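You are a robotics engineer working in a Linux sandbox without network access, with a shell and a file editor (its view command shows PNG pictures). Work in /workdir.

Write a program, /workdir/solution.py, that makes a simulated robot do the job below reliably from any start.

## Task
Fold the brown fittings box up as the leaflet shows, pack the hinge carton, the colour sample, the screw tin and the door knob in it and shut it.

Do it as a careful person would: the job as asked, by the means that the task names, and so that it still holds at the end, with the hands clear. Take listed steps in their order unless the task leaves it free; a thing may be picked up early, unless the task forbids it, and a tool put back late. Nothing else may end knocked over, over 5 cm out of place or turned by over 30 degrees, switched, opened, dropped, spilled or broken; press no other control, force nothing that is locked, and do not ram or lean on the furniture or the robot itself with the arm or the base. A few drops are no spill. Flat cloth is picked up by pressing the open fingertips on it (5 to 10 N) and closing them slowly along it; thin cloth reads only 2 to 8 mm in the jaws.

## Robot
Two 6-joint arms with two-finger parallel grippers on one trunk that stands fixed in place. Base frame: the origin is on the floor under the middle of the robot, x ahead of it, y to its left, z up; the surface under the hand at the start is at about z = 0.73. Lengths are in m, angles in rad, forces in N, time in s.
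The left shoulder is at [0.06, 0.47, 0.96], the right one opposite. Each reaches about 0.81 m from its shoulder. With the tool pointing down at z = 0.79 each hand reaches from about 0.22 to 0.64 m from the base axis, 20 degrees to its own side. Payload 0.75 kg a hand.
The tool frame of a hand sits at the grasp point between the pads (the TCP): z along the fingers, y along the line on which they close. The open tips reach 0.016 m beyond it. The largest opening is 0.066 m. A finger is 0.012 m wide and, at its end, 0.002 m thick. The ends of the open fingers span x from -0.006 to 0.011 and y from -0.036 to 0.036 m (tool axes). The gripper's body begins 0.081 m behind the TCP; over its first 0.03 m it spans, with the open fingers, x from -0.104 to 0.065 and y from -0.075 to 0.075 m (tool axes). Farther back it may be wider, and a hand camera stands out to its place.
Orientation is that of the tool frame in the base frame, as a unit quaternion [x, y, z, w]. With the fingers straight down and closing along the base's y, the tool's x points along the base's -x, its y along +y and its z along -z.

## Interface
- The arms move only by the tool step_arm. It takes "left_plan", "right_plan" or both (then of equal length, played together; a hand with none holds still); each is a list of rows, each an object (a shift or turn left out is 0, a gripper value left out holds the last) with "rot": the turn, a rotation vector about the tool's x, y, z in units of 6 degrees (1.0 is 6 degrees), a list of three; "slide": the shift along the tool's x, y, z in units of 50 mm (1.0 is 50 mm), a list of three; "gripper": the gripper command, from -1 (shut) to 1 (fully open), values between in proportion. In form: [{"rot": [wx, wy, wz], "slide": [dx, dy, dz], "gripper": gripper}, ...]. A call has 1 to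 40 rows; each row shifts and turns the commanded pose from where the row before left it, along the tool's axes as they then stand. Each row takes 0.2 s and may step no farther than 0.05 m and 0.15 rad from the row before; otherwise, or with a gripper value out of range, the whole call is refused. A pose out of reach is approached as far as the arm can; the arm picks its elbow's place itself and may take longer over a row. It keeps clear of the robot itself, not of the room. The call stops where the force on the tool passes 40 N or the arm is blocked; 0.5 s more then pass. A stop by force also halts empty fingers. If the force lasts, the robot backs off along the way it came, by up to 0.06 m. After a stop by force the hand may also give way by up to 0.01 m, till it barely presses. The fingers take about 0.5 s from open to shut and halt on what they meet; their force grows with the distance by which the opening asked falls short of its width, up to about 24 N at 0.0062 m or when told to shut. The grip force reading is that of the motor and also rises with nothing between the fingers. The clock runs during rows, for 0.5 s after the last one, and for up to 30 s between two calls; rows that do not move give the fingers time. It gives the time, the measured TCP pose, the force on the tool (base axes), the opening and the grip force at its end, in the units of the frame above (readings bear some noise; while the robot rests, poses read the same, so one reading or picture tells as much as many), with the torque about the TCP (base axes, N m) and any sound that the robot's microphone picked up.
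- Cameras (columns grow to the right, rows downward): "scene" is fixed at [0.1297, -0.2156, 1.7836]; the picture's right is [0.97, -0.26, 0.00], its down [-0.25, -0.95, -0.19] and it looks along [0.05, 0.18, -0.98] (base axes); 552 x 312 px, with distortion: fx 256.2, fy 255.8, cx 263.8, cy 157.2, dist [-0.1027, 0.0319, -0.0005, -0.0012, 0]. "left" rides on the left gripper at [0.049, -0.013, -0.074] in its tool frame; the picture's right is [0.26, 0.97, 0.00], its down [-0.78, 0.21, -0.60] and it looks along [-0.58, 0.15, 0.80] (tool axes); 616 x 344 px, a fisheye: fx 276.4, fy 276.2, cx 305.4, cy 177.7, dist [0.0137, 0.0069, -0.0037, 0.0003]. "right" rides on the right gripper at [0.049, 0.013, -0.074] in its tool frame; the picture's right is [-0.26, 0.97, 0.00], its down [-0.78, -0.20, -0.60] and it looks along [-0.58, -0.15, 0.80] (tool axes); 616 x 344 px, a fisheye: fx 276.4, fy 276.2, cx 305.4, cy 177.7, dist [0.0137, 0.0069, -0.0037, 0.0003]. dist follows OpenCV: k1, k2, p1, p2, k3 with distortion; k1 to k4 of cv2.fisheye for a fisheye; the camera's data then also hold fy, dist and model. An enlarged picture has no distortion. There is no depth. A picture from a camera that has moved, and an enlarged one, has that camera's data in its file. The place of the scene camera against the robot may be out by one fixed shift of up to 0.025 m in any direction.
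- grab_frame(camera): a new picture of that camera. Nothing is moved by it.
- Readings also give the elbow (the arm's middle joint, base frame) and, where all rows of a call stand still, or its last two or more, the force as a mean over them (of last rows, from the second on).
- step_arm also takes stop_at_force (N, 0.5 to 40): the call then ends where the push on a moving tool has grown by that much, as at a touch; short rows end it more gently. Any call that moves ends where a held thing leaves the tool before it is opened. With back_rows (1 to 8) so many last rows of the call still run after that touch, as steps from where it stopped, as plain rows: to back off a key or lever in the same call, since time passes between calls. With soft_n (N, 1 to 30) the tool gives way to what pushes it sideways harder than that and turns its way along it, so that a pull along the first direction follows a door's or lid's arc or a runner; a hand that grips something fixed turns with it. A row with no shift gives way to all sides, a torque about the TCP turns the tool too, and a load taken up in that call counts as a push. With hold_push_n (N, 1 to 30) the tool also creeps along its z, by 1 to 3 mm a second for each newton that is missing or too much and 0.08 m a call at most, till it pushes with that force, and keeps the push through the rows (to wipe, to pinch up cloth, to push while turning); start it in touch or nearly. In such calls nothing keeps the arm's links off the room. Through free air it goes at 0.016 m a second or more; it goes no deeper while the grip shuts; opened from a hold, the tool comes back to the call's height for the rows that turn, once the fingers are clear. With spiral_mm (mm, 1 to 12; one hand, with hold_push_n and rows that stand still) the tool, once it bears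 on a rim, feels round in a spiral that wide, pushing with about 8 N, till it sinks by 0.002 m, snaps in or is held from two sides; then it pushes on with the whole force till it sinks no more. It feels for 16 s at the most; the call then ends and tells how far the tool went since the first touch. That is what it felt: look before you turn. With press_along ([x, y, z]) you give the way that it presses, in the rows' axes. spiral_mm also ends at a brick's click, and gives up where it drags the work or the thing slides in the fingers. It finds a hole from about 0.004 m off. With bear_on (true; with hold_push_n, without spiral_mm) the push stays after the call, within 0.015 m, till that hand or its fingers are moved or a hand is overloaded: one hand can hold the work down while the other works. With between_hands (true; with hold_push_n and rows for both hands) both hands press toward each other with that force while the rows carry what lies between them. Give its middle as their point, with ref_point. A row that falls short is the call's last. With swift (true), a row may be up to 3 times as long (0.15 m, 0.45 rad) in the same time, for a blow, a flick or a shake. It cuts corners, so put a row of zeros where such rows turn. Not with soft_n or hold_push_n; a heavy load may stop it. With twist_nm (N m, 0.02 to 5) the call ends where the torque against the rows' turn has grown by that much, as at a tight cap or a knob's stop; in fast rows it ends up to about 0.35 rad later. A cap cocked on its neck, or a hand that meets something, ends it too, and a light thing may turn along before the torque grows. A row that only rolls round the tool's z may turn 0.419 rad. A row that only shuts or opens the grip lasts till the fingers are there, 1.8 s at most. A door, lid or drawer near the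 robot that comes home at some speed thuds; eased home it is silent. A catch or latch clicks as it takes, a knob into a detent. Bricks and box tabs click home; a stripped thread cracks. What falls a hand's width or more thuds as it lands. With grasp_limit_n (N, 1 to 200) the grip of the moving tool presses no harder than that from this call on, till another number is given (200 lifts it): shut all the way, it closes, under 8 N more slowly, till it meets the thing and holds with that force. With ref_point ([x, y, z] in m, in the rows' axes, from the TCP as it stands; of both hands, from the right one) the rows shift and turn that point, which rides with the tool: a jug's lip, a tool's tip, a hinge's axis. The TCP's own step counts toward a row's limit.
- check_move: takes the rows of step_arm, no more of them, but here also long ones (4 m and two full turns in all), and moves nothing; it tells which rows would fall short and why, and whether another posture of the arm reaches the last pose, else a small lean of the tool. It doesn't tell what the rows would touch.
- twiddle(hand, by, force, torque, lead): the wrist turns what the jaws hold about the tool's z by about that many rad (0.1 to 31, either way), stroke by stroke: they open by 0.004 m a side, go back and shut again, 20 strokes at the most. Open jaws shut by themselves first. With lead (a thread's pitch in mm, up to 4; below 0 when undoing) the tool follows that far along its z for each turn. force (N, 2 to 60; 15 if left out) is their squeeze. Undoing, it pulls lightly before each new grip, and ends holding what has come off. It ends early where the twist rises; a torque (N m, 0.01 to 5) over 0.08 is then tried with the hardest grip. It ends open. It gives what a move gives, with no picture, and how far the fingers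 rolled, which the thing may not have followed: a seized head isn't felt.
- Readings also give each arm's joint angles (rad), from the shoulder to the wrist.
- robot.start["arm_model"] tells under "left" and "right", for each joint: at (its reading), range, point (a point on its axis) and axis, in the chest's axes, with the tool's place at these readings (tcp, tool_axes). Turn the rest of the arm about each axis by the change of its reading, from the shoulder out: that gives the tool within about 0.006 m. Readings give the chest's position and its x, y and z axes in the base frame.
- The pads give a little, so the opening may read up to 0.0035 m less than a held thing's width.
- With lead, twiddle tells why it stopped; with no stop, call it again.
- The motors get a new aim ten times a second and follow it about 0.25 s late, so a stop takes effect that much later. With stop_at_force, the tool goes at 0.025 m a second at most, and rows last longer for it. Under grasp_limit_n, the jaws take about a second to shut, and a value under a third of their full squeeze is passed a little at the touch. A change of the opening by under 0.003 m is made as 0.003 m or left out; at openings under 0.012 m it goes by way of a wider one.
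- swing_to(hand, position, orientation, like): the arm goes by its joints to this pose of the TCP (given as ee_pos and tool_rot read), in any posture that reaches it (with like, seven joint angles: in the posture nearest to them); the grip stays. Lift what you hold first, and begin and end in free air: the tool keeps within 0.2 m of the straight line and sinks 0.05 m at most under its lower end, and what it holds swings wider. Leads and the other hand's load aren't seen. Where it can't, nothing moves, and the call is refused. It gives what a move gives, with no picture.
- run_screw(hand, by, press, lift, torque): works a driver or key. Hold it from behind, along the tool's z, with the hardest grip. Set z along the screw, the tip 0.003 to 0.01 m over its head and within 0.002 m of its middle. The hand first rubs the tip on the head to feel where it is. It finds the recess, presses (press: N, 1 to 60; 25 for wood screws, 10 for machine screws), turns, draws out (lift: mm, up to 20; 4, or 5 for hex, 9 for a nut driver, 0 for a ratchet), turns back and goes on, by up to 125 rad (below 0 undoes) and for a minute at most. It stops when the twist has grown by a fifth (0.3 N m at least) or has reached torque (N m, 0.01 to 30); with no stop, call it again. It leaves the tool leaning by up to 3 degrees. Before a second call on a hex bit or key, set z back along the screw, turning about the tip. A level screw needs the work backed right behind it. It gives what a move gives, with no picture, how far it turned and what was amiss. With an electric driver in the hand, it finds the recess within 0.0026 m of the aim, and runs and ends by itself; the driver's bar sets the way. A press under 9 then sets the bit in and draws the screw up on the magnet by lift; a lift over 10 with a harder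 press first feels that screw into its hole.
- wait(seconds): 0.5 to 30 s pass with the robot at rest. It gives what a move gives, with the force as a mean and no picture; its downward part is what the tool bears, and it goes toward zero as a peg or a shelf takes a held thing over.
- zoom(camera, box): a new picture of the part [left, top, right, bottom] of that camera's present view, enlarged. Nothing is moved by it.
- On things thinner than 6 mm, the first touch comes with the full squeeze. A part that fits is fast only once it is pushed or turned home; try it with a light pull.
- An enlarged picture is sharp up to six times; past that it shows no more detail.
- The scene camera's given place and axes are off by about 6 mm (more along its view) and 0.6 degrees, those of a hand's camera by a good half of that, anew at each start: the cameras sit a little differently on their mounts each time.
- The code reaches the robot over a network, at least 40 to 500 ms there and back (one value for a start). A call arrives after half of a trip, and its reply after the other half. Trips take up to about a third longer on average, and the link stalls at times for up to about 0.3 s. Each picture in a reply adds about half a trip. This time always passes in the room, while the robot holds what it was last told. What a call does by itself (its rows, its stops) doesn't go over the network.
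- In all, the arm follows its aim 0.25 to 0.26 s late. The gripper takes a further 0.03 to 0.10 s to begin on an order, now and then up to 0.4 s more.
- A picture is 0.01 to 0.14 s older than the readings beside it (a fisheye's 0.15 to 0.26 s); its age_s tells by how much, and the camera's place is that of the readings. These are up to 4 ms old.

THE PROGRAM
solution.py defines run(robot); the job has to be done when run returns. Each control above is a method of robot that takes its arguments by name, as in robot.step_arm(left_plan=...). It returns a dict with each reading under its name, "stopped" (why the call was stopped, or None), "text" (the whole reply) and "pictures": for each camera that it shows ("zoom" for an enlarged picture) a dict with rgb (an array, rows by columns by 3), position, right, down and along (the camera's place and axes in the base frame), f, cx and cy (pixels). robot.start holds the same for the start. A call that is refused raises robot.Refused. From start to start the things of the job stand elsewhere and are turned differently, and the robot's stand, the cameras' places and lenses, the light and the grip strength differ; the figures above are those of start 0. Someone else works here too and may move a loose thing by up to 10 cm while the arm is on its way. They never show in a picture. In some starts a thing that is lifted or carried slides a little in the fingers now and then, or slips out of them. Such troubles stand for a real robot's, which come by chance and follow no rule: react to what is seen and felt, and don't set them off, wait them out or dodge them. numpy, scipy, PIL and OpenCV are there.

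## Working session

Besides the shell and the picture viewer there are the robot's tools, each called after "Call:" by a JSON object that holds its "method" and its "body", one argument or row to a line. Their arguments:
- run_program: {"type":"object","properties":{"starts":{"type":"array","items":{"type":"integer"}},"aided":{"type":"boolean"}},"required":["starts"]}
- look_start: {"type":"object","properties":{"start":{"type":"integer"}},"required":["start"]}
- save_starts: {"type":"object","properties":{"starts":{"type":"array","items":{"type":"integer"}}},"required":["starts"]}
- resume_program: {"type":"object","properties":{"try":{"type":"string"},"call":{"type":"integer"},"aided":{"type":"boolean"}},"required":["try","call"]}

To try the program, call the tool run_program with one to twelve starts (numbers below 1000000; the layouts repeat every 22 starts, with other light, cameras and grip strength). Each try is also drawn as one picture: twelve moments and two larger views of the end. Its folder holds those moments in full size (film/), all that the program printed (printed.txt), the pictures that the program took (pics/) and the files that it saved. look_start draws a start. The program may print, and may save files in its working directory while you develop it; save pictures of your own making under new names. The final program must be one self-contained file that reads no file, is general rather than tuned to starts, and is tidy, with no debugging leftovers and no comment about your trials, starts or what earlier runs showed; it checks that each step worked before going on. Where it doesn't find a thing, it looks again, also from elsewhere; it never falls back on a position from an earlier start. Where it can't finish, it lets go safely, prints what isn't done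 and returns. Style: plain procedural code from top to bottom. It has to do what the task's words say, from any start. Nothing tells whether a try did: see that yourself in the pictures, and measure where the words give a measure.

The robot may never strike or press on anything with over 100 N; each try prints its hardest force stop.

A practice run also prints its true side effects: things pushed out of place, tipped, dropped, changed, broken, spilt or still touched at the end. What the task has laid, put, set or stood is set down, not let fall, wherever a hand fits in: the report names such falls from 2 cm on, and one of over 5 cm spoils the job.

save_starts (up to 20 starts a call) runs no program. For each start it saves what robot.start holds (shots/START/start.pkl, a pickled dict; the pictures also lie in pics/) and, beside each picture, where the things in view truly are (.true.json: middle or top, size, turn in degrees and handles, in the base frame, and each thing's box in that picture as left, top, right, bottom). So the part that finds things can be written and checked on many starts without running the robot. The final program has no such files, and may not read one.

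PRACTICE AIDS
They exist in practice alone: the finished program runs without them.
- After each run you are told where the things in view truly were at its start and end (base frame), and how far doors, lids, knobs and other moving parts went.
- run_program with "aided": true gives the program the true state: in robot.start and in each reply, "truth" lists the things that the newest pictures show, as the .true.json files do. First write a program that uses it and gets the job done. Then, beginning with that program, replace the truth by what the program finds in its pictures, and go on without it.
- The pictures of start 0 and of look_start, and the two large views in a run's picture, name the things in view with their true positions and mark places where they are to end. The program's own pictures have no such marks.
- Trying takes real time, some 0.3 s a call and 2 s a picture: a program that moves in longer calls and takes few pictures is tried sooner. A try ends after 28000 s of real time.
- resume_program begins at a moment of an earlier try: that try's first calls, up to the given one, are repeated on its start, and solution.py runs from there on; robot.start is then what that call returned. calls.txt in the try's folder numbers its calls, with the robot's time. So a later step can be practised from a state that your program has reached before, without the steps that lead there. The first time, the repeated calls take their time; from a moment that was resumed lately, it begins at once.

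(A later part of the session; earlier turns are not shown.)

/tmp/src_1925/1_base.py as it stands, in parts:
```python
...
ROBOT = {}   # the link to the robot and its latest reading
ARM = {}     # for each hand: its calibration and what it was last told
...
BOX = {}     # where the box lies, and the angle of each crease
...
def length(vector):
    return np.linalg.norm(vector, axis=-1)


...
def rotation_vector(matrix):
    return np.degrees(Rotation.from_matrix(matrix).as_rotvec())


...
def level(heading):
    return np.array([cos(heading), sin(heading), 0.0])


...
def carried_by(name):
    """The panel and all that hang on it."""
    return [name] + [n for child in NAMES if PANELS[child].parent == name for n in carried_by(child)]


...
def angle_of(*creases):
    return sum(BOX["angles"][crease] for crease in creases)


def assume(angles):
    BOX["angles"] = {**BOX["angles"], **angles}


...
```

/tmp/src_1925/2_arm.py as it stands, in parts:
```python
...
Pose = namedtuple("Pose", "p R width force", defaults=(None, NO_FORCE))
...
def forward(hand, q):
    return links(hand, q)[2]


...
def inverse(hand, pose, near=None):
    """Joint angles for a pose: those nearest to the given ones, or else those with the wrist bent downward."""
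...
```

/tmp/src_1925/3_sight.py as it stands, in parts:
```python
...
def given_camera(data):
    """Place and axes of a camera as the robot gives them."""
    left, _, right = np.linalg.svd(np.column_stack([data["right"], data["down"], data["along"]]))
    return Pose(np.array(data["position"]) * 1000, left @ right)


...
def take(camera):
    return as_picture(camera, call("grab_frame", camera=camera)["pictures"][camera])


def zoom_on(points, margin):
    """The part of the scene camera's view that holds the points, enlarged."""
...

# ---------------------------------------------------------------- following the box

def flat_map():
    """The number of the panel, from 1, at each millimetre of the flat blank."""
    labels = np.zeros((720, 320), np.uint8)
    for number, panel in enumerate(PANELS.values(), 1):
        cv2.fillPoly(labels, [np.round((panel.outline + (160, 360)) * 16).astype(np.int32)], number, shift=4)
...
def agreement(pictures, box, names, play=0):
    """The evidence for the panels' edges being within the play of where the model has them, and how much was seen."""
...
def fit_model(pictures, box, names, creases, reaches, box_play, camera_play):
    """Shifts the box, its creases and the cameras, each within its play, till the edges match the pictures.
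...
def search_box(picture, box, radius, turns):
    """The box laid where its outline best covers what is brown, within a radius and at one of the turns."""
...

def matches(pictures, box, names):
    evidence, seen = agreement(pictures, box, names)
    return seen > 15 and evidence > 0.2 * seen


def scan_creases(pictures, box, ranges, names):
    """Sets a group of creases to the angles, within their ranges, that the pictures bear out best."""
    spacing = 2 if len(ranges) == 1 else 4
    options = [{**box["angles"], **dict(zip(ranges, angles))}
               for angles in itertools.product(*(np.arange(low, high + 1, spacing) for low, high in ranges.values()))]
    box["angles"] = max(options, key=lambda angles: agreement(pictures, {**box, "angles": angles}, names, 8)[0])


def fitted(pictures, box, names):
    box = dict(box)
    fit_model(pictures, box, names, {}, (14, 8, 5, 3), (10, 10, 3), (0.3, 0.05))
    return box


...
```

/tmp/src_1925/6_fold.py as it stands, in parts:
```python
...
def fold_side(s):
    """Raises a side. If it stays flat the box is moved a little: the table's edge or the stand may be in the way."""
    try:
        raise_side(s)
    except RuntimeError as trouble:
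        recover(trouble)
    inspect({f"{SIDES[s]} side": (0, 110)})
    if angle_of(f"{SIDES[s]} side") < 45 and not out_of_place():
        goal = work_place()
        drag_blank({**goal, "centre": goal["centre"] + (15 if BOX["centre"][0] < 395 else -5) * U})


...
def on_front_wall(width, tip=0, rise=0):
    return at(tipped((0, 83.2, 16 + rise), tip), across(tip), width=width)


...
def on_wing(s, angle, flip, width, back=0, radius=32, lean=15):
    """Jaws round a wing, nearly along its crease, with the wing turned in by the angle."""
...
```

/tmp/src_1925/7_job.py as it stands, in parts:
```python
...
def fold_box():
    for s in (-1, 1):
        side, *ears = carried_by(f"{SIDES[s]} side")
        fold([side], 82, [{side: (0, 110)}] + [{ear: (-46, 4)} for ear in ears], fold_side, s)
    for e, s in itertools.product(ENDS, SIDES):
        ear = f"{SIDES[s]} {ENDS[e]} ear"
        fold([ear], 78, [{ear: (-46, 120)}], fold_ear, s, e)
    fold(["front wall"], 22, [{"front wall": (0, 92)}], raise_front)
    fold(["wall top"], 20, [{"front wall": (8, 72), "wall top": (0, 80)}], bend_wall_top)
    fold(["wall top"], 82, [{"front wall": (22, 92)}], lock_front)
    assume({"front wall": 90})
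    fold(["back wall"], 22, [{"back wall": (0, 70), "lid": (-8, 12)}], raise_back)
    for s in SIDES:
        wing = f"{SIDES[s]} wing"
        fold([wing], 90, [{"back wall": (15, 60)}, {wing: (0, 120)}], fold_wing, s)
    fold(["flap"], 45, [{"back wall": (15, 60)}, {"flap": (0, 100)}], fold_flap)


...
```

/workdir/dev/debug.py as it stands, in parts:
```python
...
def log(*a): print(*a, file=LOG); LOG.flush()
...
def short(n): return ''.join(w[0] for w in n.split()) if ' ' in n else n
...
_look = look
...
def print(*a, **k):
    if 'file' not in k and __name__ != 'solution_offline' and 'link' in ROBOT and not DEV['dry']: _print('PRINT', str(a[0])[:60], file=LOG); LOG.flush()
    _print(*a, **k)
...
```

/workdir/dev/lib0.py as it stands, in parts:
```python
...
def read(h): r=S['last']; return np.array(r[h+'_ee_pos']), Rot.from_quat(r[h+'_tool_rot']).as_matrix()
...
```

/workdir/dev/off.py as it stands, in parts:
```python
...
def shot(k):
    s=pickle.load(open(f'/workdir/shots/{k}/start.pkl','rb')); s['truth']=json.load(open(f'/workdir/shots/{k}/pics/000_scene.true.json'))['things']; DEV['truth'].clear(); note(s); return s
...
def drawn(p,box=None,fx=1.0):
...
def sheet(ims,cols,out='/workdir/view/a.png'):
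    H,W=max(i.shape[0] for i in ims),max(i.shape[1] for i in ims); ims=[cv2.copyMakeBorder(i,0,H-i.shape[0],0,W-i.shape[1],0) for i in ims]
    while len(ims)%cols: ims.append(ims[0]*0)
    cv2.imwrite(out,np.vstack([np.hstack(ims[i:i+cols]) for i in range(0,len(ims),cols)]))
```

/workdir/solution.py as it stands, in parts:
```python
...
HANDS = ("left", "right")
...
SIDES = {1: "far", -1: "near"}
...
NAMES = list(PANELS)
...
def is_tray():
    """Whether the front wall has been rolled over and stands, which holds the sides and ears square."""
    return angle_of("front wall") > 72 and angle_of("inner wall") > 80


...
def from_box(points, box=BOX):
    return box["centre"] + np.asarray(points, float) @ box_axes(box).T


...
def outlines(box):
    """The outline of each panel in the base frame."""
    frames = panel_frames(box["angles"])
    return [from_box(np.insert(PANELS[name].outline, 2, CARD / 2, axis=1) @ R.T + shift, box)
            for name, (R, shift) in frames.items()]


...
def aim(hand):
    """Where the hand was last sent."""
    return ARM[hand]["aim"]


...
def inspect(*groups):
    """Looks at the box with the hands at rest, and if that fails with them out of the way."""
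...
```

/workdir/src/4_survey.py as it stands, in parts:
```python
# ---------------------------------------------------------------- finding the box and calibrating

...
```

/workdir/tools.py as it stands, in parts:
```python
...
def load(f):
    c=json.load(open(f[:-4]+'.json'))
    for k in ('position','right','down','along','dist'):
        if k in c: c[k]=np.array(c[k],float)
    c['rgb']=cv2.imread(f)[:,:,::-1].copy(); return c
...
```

View /workdir/view/a.png

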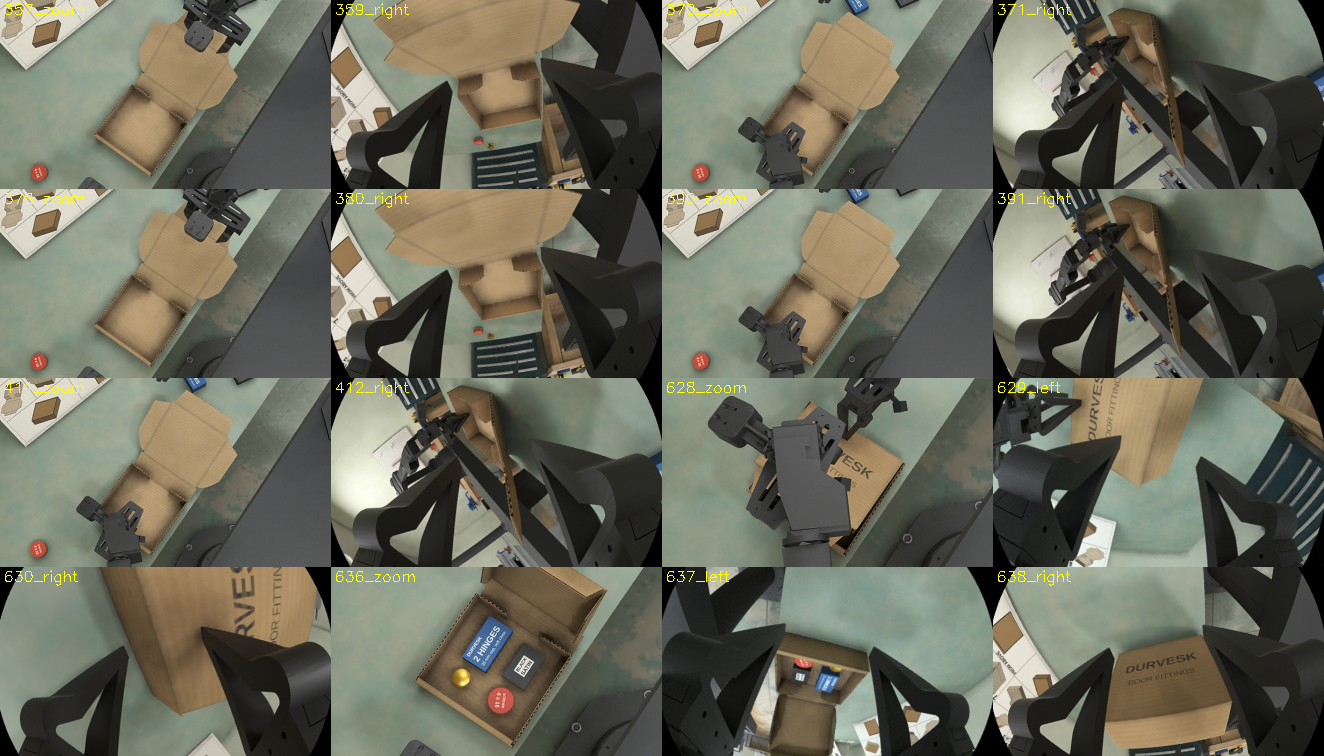

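```bash
cd /workdir; cat > /tmp/q8.py <<'P'
import sys; sys.path.insert(0,'/workdir/dev'); from off import *
import tools
D='/workdir/runs/090_start157/pics/'
r=load(sorted(glob.glob('/workdir/runs/091_start157/rec_*_look.pkl'),key=lambda f:abs(pickle.load(open(f,'rb'))['state']['n']-395))[0])
s0=shot(157) if os.path.isdir('/workdir/shots/157') else None
q0={'left':np.array([0.703,0.11,1.562,0,1.485,0.7])}
# given mounts from the record
given={}
for c,d,q in r['pics']:
    if c!='scene':
        t=forward(c,np.array(q[c+'_joint angles'])[[0,1,3,4,5,6]]); g=given_camera(d); given[c]=Pose(t.R.T@(g.p-t.p),t.R.T@g.R)
def q_of(c,d):
    g=given_camera(d); R=g.R@given[c].R.T; return np.insert(inverse(c,Pose(g.p-R@given[c].p,R)),2,0)
reading={'left_grip_width':0.066,'right_grip_width':0.066}
def feed(z,l,rr,lpose=None):
    q=dict(reading); pics=[('scene',tools.load(D+'%d_zoom.png'%z))]
    if l: pics.append(('left',tools.load(D+'%d_left.png'%l))); q['left_joint angles']=q_of('left',pics[-1][1])
    else: q['left_joint angles']=np.insert(inverse('left',on_front_wall(0))-ARM['left']['offsets'],2,0); q['left_grip_width']=0.008; q['right_grip_width']=0.05
    pics.append(('right',tools.load(D+'%d_right.png'%rr))); q['right_joint angles']=q_of('right',pics[-1][1])
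    pics=[(c,d,q) for c,d in pics]; ROBOT['reading']=q; ROBOT['link'].queue=list(pics)+[pics[0]]; return pics
_m=m.matches; R=[]; LAST={}
def mm(p,b,n):
    e,s=agreement(p,b,n); R.append('%.2f(%d)'%(e/max(s,1),s)); LAST.update(p=p,b=dict(b)); return _m(p,b,n)
m.matches=mm
BOX.update(centre=np.array([396.,33,730]),heading=92); assume({'back wall':34,'lid':0})
ims=[]
def go(z,l,rr,*g,show=False):
    feed(z,l,rr); R.clear()
    try: m._look(*g,hands=(['left'] if l else [])+['right']); ok=''
    except RuntimeError: ok='F'
    b=LAST['b']; print(z,R,ok,b['centre'],round(b['heading'],1),{short(n):round(b['angles'][n]) for n in carried_by('back wall')})
    if show: ims.extend(drawn(p,b,1.1) for p in (LAST['p'][0],LAST['p'][-1]))
go(357,358,359,{"back wall": (0, 70), "lid": (-8, 12)})
for a,b,c in ((362,370,378),(382,390,398),(402,411,418)):
    go(a,a+1,a+2); w=angle_of('back wall')
    go(b,None,b+1,{'back wall':(w-6,w+6)},show=True)
    go(c,c+1,c+2,{"back wall": (15, 60)}, {'far wing': (0, 120)})
sheet(ims,2)
P
python3 /tmp/q8.py
```

```text
357 ['0.52(368)', '0.50(523)']  [399.5  42.  730. ] 89.9 {'bw': 35, 'lid': -2, 'flap': 0, 'fw': 0, 'nw': 0}
362 ['0.49(414)', '0.50(413)']  [401.2  42.8 730. ] 89.7 {'bw': 34, 'lid': -2, 'flap': 0, 'fw': 0, 'nw': 0}
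370 ['0.41(171)', '0.35(333)']  [401.1  43.1 730. ] 89.7 {'bw': 34, 'lid': -2, 'flap': 0, 'fw': 0, 'nw': 0}
378 ['0.52(369)', '0.49(523)']  [398.1  44.4 730. ] 89.9 {'bw': 34, 'lid': -2, 'flap': 0, 'fw': 2, 'nw': 0}
382 ['0.49(414)', '0.49(411)']  [399.1  44.7 730. ] 89.8 {'bw': 33, 'lid': -2, 'flap': 0, 'fw': 2, 'nw': 0}
390 ['0.41(172)', '0.34(325)']  [399.8  44.8 730. ] 89.8 {'bw': 34, 'lid': -2, 'flap': 0, 'fw': 2, 'nw': 0}
398 ['0.52(369)', '0.49(520)']  [396.3  45.9 730. ] 90.0 {'bw': 33, 'lid': -2, 'flap': 0, 'fw': 0, 'nw': 0}
402 ['0.47(409)', '0.48(407)']  [397.1  46.4 730. ] 89.8 {'bw': 33, 'lid': -2, 'flap': 0, 'fw': 0, 'nw': 0}
411 ['0.40(169)', '0.38(311)']  [397.5  47.9 730. ] 89.8 {'bw': 33, 'lid': -2, 'flap': 0, 'fw': 0, 'nw': 0}
418 ['0.51(371)', '0.49(524)']  [394.4  49.  730. ] 89.8 {'bw': 33, 'lid': -2, 'flap': 0, 'fw': 0, 'nw': 0}
```

View /workdir/view/a.png

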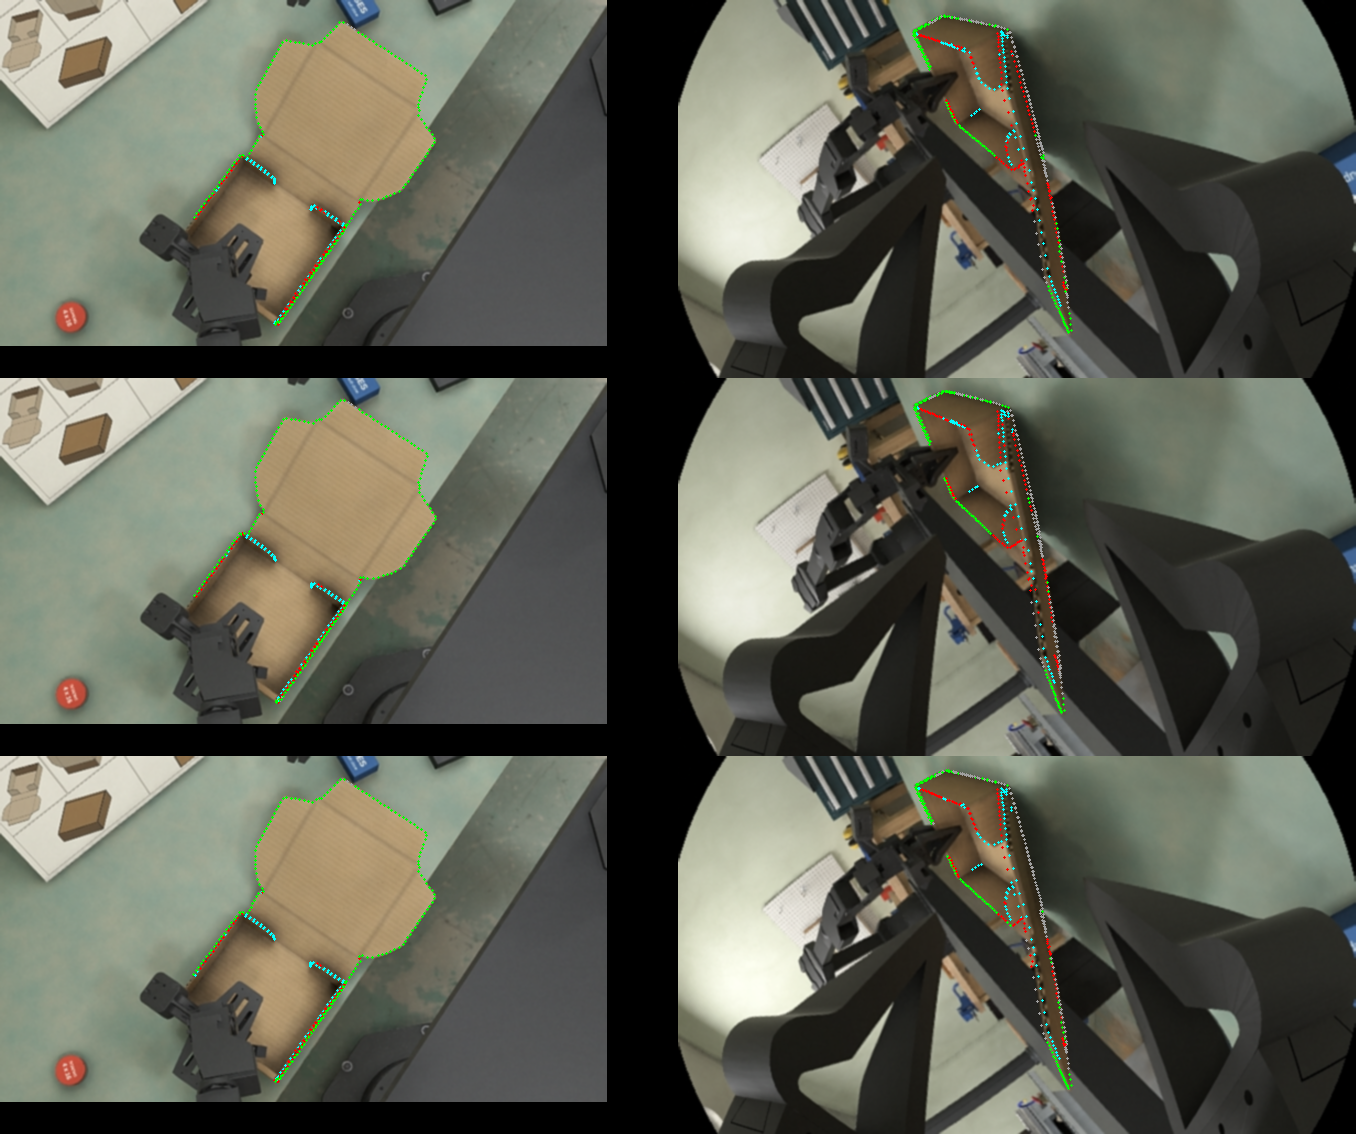

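```bash
cd /workdir; cat >> /tmp/q8.py <<'P'
from scipy.optimize import least_squares
for a,b in ((362,370),(382,390),(402,411),(422,431)):
    go(a,a+1,a+2)
    q=q_of('right',tools.load(D+'%d_right.png'%(b+1)))[[0,1,3,4,5,6]]+ARM['right']['offsets']; t=forward('right',q)
    keep=dict(BOX['angles'])
    best=[]
    for flip in (1,-1):
        def f(x):
            assume({'back wall':x[0],'lid':x[1]}); p=on_wing(1,x[2],flip,50,70); return np.r_[p.p-t.p,3*rotation_vector(p.R.T@t.R)]
        s=least_squares(f,[33,0,0]); best.append((s.cost,s.x,s.fun))
    print(b,*min(best,key=lambda x:x[0])); assume(keep)
P
python3 /tmp/q8.py | tail -8; grep -n "t7[0-9][0-9] look" runs/091_start157/log.txt
```

```text
362 ['0.43(414)', '0.50(412)']  [401.1  43.3 730. ] 89.7 {'bw': 34, 'lid': -2, 'flap': 0, 'fw': 0, 'nw': 0}
370 3.183244181506298 [32.3  0.  -0.2] [ 1.8 -1.5  0.9  0.   0.3 -0. ]
382 ['0.46(417)', '0.49(413)']  [399.6  44.6 730. ] 89.9 {'bw': 34, 'lid': -2, 'flap': 0, 'fw': 0, 'nw': 0}
390 5.5761521668360166 [32.1 -0.9  1.7] [ 1.9 -2.3  1.4 -0.   0.5  0. ]
402 ['0.45(413)', '0.49(407)']  [396.1  46.3 730. ] 89.9 {'bw': 33, 'lid': -2, 'flap': 0, 'fw': 0, 'nw': 0}
411 3.274696408721581 [31.4 -0.7 -0.2] [ 0.  -2.2  1.3 -0.   0.2  0. ]
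422 ['0.45(417)', '0.49(410)']  [394.3  49.5 730. ] 89.7 {'bw': 33, 'lid': -2, 'flap': 0, 'fw': 0, 'nw': 0}
431 2.1752121183540014 [29.7  0.9 -0.5] [ 0.7 -1.5  0.9  0.   0.9 -0. ]
68:#394 t716 look box 395 34 91.8 err -7.7 -2.9 -0.2 lid=0(-0.6) bw=33(33.0)
70:#398 t723 look box 396 35 91.7 err -7.4 -1.8 -0.3 
71:#405 t742 look box 395 40 91.7 err -7.8 2.0 -0.3 
72:#413 t770 look box 395 40 90.3 err -9.2 0.0 0.3 lid=0(-9.1) fw=85(84.5) flap=-2(-9.0)
73:#422 t799 look box 393 39 89.2 err -7.7 -2.8 0.2 bw=32(33.3) fw=92(91.7) flap=-2(-9.0)
```

```bash
cd /workdir; python3 - <<'P'
s=open('/tmp/q8.py').read()
head=s[:s.index('go(357,358')]
head=head.replace("R.append('%.2f(%d)'%(e/max(s,1),s))","R.append('%.2f(%d)'%(e/max(s,1),s)+' ['+' '.join('%.2f/%d'%(a/max(b_,1),b_) for a,b_ in (agreement([x],b,n) for x in p))+']')")
open('/tmp/q9.py','w').write(head+'''
go(357,358,359,{"back wall": (0, 70), "lid": (-8, 12)}); go(362,363,364)
keep=dict(BOX); off=ARM['right']['offsets'].copy(); rng=np.random.default_rng(1)
for i in range(14):
    BOX.update(keep); ARM['right']['offsets']=off+rng.normal(size=6)*np.array([2,2,3,8,8,8])/1000; w=32
    go(370,None,371,{'back wall':(w-6,w+6)})
ARM['right']['offsets']=off
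BOX.update(keep); assume({'far wing':93,'near wing':93,'flap':62})
go(616,617,618,{'back wall':(15,60)}); go(620,621,622)
keep=dict(BOX)
for i in range(6):
    BOX.update(keep); assume({'back wall':88,'lid':58}); reading.update(left_grip_width=0.062,right_grip_width=0.056)
    ARM['right']['offsets']=off+rng.normal(size=6)*np.array([2,2,3,8,8,8])/1000*(i>0)
    go(628,629,630,{"back wall": (78, 94), "lid": (30, 84)},show=i==0)
sheet(ims,2)
''')
P
python3 /tmp/q9.py
```

```text
357 ['0.52(368) [0.54/181 0.36/64 0.58/122]', '0.50(523) [0.53/235 0.34/100 0.56/187]']  [399.5  42.  730. ] 89.9 {'bw': 35, 'lid': -2, 'flap': 0, 'fw': 0, 'nw': 0}
362 ['0.49(414) [0.45/146 0.43/80 0.55/188]', '0.50(413) [0.45/145 0.44/79 0.56/188]']  [401.2  42.8 730. ] 89.7 {'bw': 34, 'lid': -2, 'flap': 0, 'fw': 0, 'nw': 0}
370 ['0.32(185) [0.30/95 0.34/90]', '0.24(301) [0.23/167 0.26/134]']  [398.2  29.6 730. ] 89.7 {'bw': 36, 'lid': -2, 'flap': 0, 'fw': 0, 'nw': 0}
370 ['0.41(171) [0.43/89 0.38/82]', '0.37(306) [0.44/164 0.29/141]']  [401.5  43.5 730. ] 89.6 {'bw': 34, 'lid': -2, 'flap': 0, 'fw': 0, 'nw': 0}
370 ['0.32(175) [0.29/90 0.36/85]', '0.18(352) [0.21/165 0.15/187]'] F [401.5  52.5 730. ] 89.5 {'bw': 34, 'lid': -2, 'flap': 0, 'fw': 0, 'nw': 0}
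370 ['0.38(172) [0.43/91 0.33/81]', '0.38(308) [0.45/166 0.29/141]']  [397.9  43.  730. ] 89.6 {'bw': 34, 'lid': -2, 'flap': 0, 'fw': 0, 'nw': 0}
370 ['0.42(172) [0.44/89 0.41/82]', '0.36(321) [0.45/163 0.28/157]']  [402.3  43.  730. ] 89.6 {'bw': 34, 'lid': -2, 'flap': 0, 'fw': 0, 'nw': 0}
370 ['0.15(184) [0.43/90 -0.12/94]', '0.25(307) [0.46/163 0.00/144]']  [401.1  46.7 730. ] 89.6 {'bw': 35, 'lid': -2, 'flap': 0, 'fw': 0, 'nw': 0}
370 ['0.34(179) [0.43/90 0.25/88]', '0.32(340) [0.45/164 0.20/176]']  [402.3  43.5 730. ] 89.7 {'bw': 34, 'lid': -2, 'flap': 0, 'fw': 0, 'nw': 0}
370 ['0.41(170) [0.42/90 0.40/79]', '0.33(342) [0.45/164 0.22/177]']  [401.   44.8 730. ] 89.7 {'bw': 34, 'lid': -2, 'flap': 0, 'fw': 0, 'nw': 0}
370 ['0.35(180) [0.34/94 0.37/86]', '0.31(313) [0.28/167 0.34/145]']  [398.   34.2 730. ] 89.8 {'bw': 35, 'lid': -2, 'flap': 0, 'fw': 0, 'nw': 0}
370 ['0.43(169) [0.43/86 0.43/82]', '0.35(333) [0.45/161 0.25/171]']  [403.5  43.1 730. ] 89.6 {'bw': 34, 'lid': -2, 'flap': 0, 'fw': 0, 'nw': 0}
370 ['0.36(179) [0.33/92 0.40/86]', '0.25(323) [0.41/164 0.09/159]']  [400.8  34.4 730. ] 89.7 {'bw': 36, 'lid': -2, 'flap': 0, 'fw': 0, 'nw': 0}
370 ['0.38(173) [0.42/92 0.33/81]', '0.33(342) [0.45/165 0.21/176]']  [398.3  45.3 730. ] 89.8 {'bw': 34, 'lid': -2, 'flap': 0, 'fw': 0, 'nw': 0}
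370 ['0.32(180) [0.30/89 0.35/90]', '0.17(390) [0.23/165 0.12/225]'] F [401.8  51.7 730. ] 89.6 {'bw': 32, 'lid': -2, 'flap': 0, 'fw': 0, 'nw': 0}
370 ['0.21(191) [0.38/92 0.06/99]', '0.28(349) [0.44/165 0.14/184]']  [400.5  39.9 730. ] 89.7 {'bw': 34, 'lid': -2, 'flap': 0, 'fw': 0, 'nw': 0}
616 ['0.53(347) [0.56/186 0.46/61 0.51/99]', '0.54(615) [0.57/280 0.45/116 0.56/218]']  [396.5  41.7 730. ] 92.2 {'bw': 33, 'lid': -2, 'flap': 62, 'fw': 96, 'nw': 95}
620 ['0.57(423) [0.55/286 0.58/113 0.69/23]', '0.57(421) [0.55/286 0.59/112 0.66/22]']  [397.4  42.  730. ] 92.1 {'bw': 33, 'lid': -2, 'flap': 62, 'fw': 97, 'nw': 95}
628 ['0.29(112) [0.49/93 0.00/0 -0.68/19]', '-0.12(316) [0.19/166 -0.31/54 -0.56/95]'] F [393.9  39.7 730. ] 91.4 {'bw': 94, 'lid': 54, 'flap': 62, 'fw': 97, 'nw': 95}
628 ['0.29(112) [0.49/93 0.00/0 -0.68/19]', '-0.13(315) [0.19/165 -0.32/55 -0.57/94]'] F [393.9  39.7 730. ] 91.4 {'bw': 94, 'lid': 54, 'flap': 62, 'fw': 97, 'nw': 95}
628 ['0.31(110) [0.49/93 0.00/0 -0.67/17]', '-0.08(304) [0.19/165 -0.47/51 -0.35/87]'] F [394.1  39.5 730. ] 91.4 {'bw': 94, 'lid': 51, 'flap': 62, 'fw': 97, 'nw': 95}
628 ['0.63(100) [0.62/84 0.00/0 0.69/16]', '0.59(292) [0.63/148 0.67/65 0.47/78]']  [394.4  50.9 730. ] 91.3 {'bw': 94, 'lid': 53, 'flap': 60, 'fw': 96, 'nw': 95}
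628 ['0.29(112) [0.49/93 0.00/0 -0.68/19]', '-0.13(318) [0.19/166 -0.31/54 -0.56/97]'] F [393.9  39.7 730. ] 91.4 {'bw': 94, 'lid': 54, 'flap': 62, 'fw': 97, 'nw': 95}
628 ['0.36(109) [0.57/91 0.00/0 -0.68/18]', '-0.06(302) [0.28/157 -0.31/55 -0.52/88]'] F [394.1  43.9 730. ] 91.3 {'bw': 95, 'lid': 49, 'flap': 61, 'fw': 97, 'nw': 95}
```

```bash
cd /workdir; python3 - <<'P'
import re,glob,collections
E=collections.defaultdict(list)
for f in sorted(glob.glob('runs/08[0-9]_*/log.txt')+glob.glob('runs/07[5-9]_*/log.txt')+glob.glob('runs/091*/log.txt')):
    step=''
    for l in open(f):
        if l.startswith('>>'): step=l.split()[1]
        if not l.startswith('#'): continue
        for n,a,t in re.findall(r'(\w+)=(-?\d+)\((-?[\d.]+)\)',l):
            if n in('ns','fs') and step=='fold_side_%d'%(1 if n=='fs' else -1) and float(t)>55: E['side'].append((int(a),round(float(t))))
            if n in('nfe','nbe','ffe','fbe') and step=='fold_ear_%d_%d'%(1 if n[0]=='f' else -1,1 if n[1]=='f' else -1) and float(t)>30: E['ear'].append((int(a),round(float(t))))
for k,v in E.items():
    print(k,len(v),'true',sorted(collections.Counter(t for a,t in v).items()),'\n est',sorted(collections.Counter(a for a,t in v).items()))
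P
```

```text
side 46 true [(84, 1), (87, 1), (88, 4), (89, 10), (90, 10), (91, 6), (92, 5), (93, 4), (94, 5)] 
 est [(85, 1), (88, 4), (89, 7), (90, 4), (91, 11), (92, 2), (93, 4), (94, 3), (95, 5), (97, 1), (98, 1), (104, 1), (109, 1), (110, 1)]
ear 76 true [(88, 2), (89, 34), (90, 37), (91, 3)] 
 est [(83, 1), (84, 1), (85, 1), (86, 2), (87, 5), (88, 7), (89, 6), (90, 11), (91, 13), (92, 14), (93, 9), (94, 1), (95, 1), (98, 1), (100, 1), (104, 1), (108, 1)]
```

```bash
cd /workdir; cp solution.py /tmp/old_sol.py; grep -n "matches(\|fitted(" src/*.py; python3 - <<'P'
s=open('src/3_sight.py').read()
a=s.index('def matches('); b=s.index('def scan_creases')
s=s[:a]+'''def merit(pictures, box, names):
    """How well the pictures bear the panels out: the mean evidence for the edges that are seen."""
    evidence, seen = agreement(pictures, box, names)
    return evidence / seen if seen > 15 else -1.0


def matches(pictures, box, names):
    return merit(pictures, box, names) > FAIR


'''+s[b:]
s=s.replace('''# ---------------------------------------------------------------- following the box

''','''# ---------------------------------------------------------------- following the box

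FAIR, GOOD = 0.2, 0.3  # merits of a match between the box's model and the pictures


''')
a=s.index('def fitted(')
s=s[:a]+'''def unworked(groups):
    """The panels that hang on none of the creases in the groups."""
    return [name for name in NAMES if not any(name in carried_by(crease) for group in groups for crease in group)]


def interpreted(pictures, guess, groups, slack=1):
    """The merit of the box as the pictures show it near a guess, and that box. Slack gives the cameras more play."""
    pictures, box = [dict(picture) for picture in pictures], dict(guess)
    fit_model(pictures, box, unworked(groups), {}, (14, 8, 5, 3), (10, 10, 3), (0.3 * slack, 0.05 * slack))
    for i, group in enumerate(groups):
        scan_creases(pictures, box, group, set(unworked(groups[i + 1:])).difference(unworked([group])))
    loose = carried_by("back wall") if is_tray() else NAMES[1:]
    bent = {name: 3 for name in loose if abs(box["angles"][name]) > 3}
    fit_model(pictures, box, NAMES, bent, (3, 2, 2), (2, 2, 1), (0.7, 0.15))
    return merit(pictures, box, NAMES), box


def find_again(pictures, groups):
    """The box as it is found when it has moved, whatever the angles of its creases are within their ranges."""
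    ranges, found = groups[0] if groups else {}, []
    for share in np.linspace(0, 1, 7 if ranges else 1):
        angles = {name: low + share * (high - low) for name, (low, high) in ranges.items()}
        box = search_box(pictures[0], {**BOX, "angles": {**BOX["angles"], **angles}}, 130, range(-44, 45, 4))
        fit_model([dict(p) for p in pictures], box, unworked(groups), {}, (14, 8, 5, 3), (10, 10, 3), (0.3, 0.05))
        found.append(box)
    return max(found, key=lambda box: agreement(pictures, box, unworked(groups))[0])


def look(*groups, hands=HANDS):
    """Brings BOX up to date. Each group gives creases that have been worked, with the range that each may be in."""
    pictures = [zoom_on(np.vstack(outlines(BOX)), 25)] + [take(hand) for hand in hands if not aim(hand).force.any()]
    results = [interpreted(pictures, BOX, groups)]
    if results[0][0] < GOOD:
        results += [interpreted(pictures, {**BOX, "centre": from_box(shift * V)}, groups, slack)
                    for shift, slack in ((10, 1), (-10, 1), (0, 8))]
        pictures[0] = zoom_on(np.vstack(outlines(BOX)), 130)
        results.append(interpreted(pictures, find_again(pictures, groups), groups))
    best, box = max(results, key=lambda result: result[0])
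    if best < FAIR:
        raise RuntimeError("the box is not to be seen")
    BOX.update(box)


'''
open('src/3_sight.py','w').write(s)
s=open('src/6_fold.py').read()
s=s.replace('inspect({f"{SIDES[s]} side": (0, 110)})','inspect({f"{SIDES[s]} side": (0, 96)})')
open('src/6_fold.py','w').write(s)
s=open('src/7_job.py').read()
s=s.replace('[{side: (0, 110)}]','[{side: (0, 96)}]').replace('[{ear: (-46, 120)}]','[{ear: (-46, 96)}]')
open('src/7_job.py','w').write(s)
P
./mk.sh dev/t3.py; python3 - <<'P'
s=open('/tmp/q9.py').read()
a=s.index('_m=m.matches'); b=s.index('BOX.update(centre=np')
s=s[:a]+'''_i=m.interpreted; R=[]; LAST={}
def ii(*a):
    r=_i(*a); R.append('%.2f@%.0f'%(r[0],r[1]['centre'][1])); return r
m.interpreted=ii
'''+s[b:]
s=s.replace("b=LAST['b']","b=BOX").replace("    if show: ims.extend(drawn(p,b,1.1) for p in (LAST['p'][0],LAST['p'][-1]))\n","").replace("sheet(ims,2)","")
open('/tmp/q10.py','w').write(s)
P
time python3 /tmp/q10.py
```

```text
src/3_sight.py:316:def matches(pictures, box, names):
src/3_sight.py:329:def fitted(pictures, box, names):
src/3_sight.py:341:        boxes.append(fitted([dict(picture) for picture in pictures], box, names))
src/3_sight.py:342:    return fitted(pictures, max(boxes, key=lambda box: agreement(pictures, box, names)[0]), names)
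src/3_sight.py:350:    box = fitted(pictures, BOX, sure)
src/3_sight.py:351:    if not matches(pictures, box, sure):
src/3_sight.py:359:    if not matches(pictures, box, NAMES):
src/4_survey.py:64:        if matches([picture], box, NAMES):
src/4_survey.py:77:    if not matches([picture], box, NAMES):
src/4_survey.py:134:        if matches([picture], box, NAMES) and all(sum(s[0] == hand for s in sightings) >= 5 for hand in HANDS):
357 ['0.50@42']  [399.5  42.  730. ] 89.9 {'bw': 35, 'lid': -2, 'flap': 0, 'fw': 0, 'nw': 0}
362 ['0.50@43']  [401.2  42.8 730. ] 89.7 {'bw': 34, 'lid': -2, 'flap': 0, 'fw': 0, 'nw': 0}
370 ['0.24@30', '0.27@32', '0.22@28', '0.40@38', '0.21@28']  [397.4  38.2 730. ] 89.8 {'bw': 34, 'lid': -2, 'flap': 0, 'fw': 0, 'nw': 0}
370 ['0.37@43']  [401.5  43.5 730. ] 89.6 {'bw': 34, 'lid': -2, 'flap': 0, 'fw': 0, 'nw': 0}
370 ['0.18@52', '0.11@55', '0.33@48', '0.35@44', '0.12@55']  [402.4  43.7 730. ] 89.7 {'bw': 34, 'lid': -2, 'flap': 0, 'fw': 0, 'nw': 0}
370 ['0.38@43']  [397.9  43.  730. ] 89.6 {'bw': 34, 'lid': -2, 'flap': 0, 'fw': 0, 'nw': 0}
370 ['0.36@43']  [402.3  43.  730. ] 89.6 {'bw': 34, 'lid': -2, 'flap': 0, 'fw': 0, 'nw': 0}
370 ['0.23@44', '0.07@63', '0.23@44', '0.35@47', '0.24@47']  [401.2  46.7 730. ] 89.7 {'bw': 34, 'lid': -2, 'flap': 0, 'fw': 0, 'nw': 0}
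370 ['0.32@43']  [402.3  43.5 730. ] 89.7 {'bw': 34, 'lid': -2, 'flap': 0, 'fw': 0, 'nw': 0}
370 ['0.33@45']  [401.   44.8 730. ] 89.7 {'bw': 34, 'lid': -2, 'flap': 0, 'fw': 0, 'nw': 0}
370 ['0.31@34']  [398.   34.2 730. ] 89.8 {'bw': 35, 'lid': -2, 'flap': 0, 'fw': 0, 'nw': 0}
370 ['0.35@43']  [403.5  43.1 730. ] 89.6 {'bw': 34, 'lid': -2, 'flap': 0, 'fw': 0, 'nw': 0}
370 ['0.25@34', '0.38@37', '0.24@33', '0.37@41', '0.25@33']  [400.4  36.9 730. ] 89.7 {'bw': 35, 'lid': -2, 'flap': 0, 'fw': 0, 'nw': 0}
370 ['0.33@45']  [398.3  45.3 730. ] 89.8 {'bw': 34, 'lid': -2, 'flap': 0, 'fw': 0, 'nw': 0}
370 ['0.17@52', '0.13@53', '0.32@47', '0.34@44', '0.13@53']  [402.5  44.4 730. ] 89.8 {'bw': 34, 'lid': -2, 'flap': 0, 'fw': 0, 'nw': 0}
370 ['0.28@40', '0.33@44', '0.29@38', '0.34@44', '0.29@40']  [404.6  43.8 730. ] 89.7 {'bw': 34, 'lid': -2, 'flap': 0, 'fw': 0, 'nw': 0}
616 ['0.54@42']  [396.5  41.7 730. ] 92.2 {'bw': 33, 'lid': -2, 'flap': 62, 'fw': 96, 'nw': 95}
620 ['0.57@42']  [397.4  42.  730. ] 92.1 {'bw': 33, 'lid': -2, 'flap': 62, 'fw': 97, 'nw': 95}
628 ['-0.12@40', '0.65@53', '-0.15@31', '-0.12@40', '0.65@53']  [393.4  53.2 730. ] 91.2 {'bw': 90, 'lid': 56, 'flap': 60, 'fw': 96, 'nw': 95}
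628 ['-0.13@40', '0.60@54', '-0.19@31', '-0.12@40', '0.60@54']  [392.9  54.2 730. ] 91.3 {'bw': 90, 'lid': 56, 'flap': 60, 'fw': 97, 'nw': 95}
628 ['-0.08@39', '0.60@55', '-0.15@30', '-0.15@41', '0.60@55']  [394.6  54.6 730. ] 91.0 {'bw': 89, 'lid': 57, 'flap': 59, 'fw': 97, 'nw': 95}
628 ['0.59@51']  [394.4  50.9 730. ] 91.3 {'bw': 94, 'lid': 53, 'flap': 60, 'fw': 96, 'nw': 95}
628 ['-0.13@40', '0.65@55', '-0.16@31', '-0.14@41', '0.64@55']  [392.8  54.8 730. ] 91.2 {'bw': 89, 'lid': 57, 'flap': 60, 'fw': 96, 'nw': 95}
628 ['-0.06@44', '0.63@54', '-0.16@31', '-0.05@43', '0.56@54']  [394.8  53.9 730. ] 91.0 {'bw': 89, 'lid': 56, 'flap': 60, 'fw': 97, 'nw': 95}
real	0m33.928s
user	0m33.551s
sys	0m0.536s
```

```bash
cd /workdir; cat > /tmp/q11.py <<'P'
import sys; sys.path.insert(0,'/workdir/dev'); from off import *
old=open('/tmp/old_sol.py').read(); src=old[old.index('def fitted('):old.index('# ---------------------------------------------------------------- finding the box')]
exec(src.replace('def look(','def old_look(').replace('find_again(','old_find(') ,m.__dict__)
fs=sorted(glob.glob('/workdir/runs/087*/rec_*_look.pkl')+glob.glob('/workdir/runs/091*/rec_*_look.pkl'))[int(sys.argv[1])::6]
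rng=np.random.default_rng(int(sys.argv[1])); tally={}
def attempt(f,fn,d):
    r=load(f); ROBOT['link'].queue+= [r['pics'][0]]
    BOX.update(centre=BOX['centre']+(*d[:2],0),heading=BOX['heading']+d[2])
    try: fn(*r['groups'],hands=[c for c,_,_ in r['pics'] if c!='scene']); return dict(BOX),r
    except RuntimeError: return None,r
for f in fs:
    ref,r=attempt(f,m._look,np.zeros(3))
    if not ref: print('ref fail',f); continue
    size=rng.choice([6,12,25,50]); d=np.array([*level(rng.uniform(0,360))[:2]*size,rng.normal()*size/8]); out=[]
    for name,fn in (('old',m.old_look),('new',m._look)):
        b,_=attempt(f,fn,d)
        e=None if not b else (length(b['centre']-ref['centre']),abs(b['heading']-ref['heading']),max(abs(b['angles'][n]-ref['angles'][n]) for n in NAMES[1:]))
        k='fail' if not b else 'ok' if e[0]<3 and e[1]<1.2 else 'bad'
        tally.setdefault((name,int(size)),[]).append(k); out.append((k,e and np.round(e,1)))
    if out[1][0]!='ok': print(f[14:],size,out)
for k in sorted(tally): print(k,{v:tally[k].count(v) for v in('ok','fail','bad')})
P
(OMP_NUM_THREADS=1 timeout 560 python3 /tmp/q11.py 0 > /tmp/o0.txt 2>&1 & OMP_NUM_THREADS=1 timeout 560 python3 /tmp/q11.py 3 > /tmp/o1.txt 2>&1; wait); cat /tmp/o0.txt /tmp/o1.txt
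```

```text
087_start134/rec_049_look.pkl 50 [('fail', None), ('fail', None)]
087_start134/rec_055_look.pkl 50 [('fail', None), ('fail', None)]
087_start134/rec_067_look.pkl 50 [('fail', None), ('fail', None)]
('new', 6) {'ok': 21, 'fail': 0, 'bad': 0}
('new', 12) {'ok': 17, 'fail': 0, 'bad': 0}
('new', 25) {'ok': 27, 'fail': 0, 'bad': 0}
('new', 50) {'ok': 34, 'fail': 3, 'bad': 0}
('old', 6) {'ok': 21, 'fail': 0, 'bad': 0}
('old', 12) {'ok': 17, 'fail': 0, 'bad': 0}
('old', 25) {'ok': 27, 'fail': 0, 'bad': 0}
('old', 50) {'ok': 33, 'fail': 4, 'bad': 0}
('new', 6) {'ok': 25, 'fail': 0, 'bad': 0}
('new', 12) {'ok': 26, 'fail': 0, 'bad': 0}
('new', 25) {'ok': 26, 'fail': 0, 'bad': 0}
('new', 50) {'ok': 25, 'fail': 0, 'bad': 0}
('old', 6) {'ok': 25, 'fail': 0, 'bad': 0}
('old', 12) {'ok': 26, 'fail': 0, 'bad': 0}
('old', 25) {'ok': 26, 'fail': 0, 'bad': 0}
('old', 50) {'ok': 25, 'fail': 0, 'bad': 0}
```

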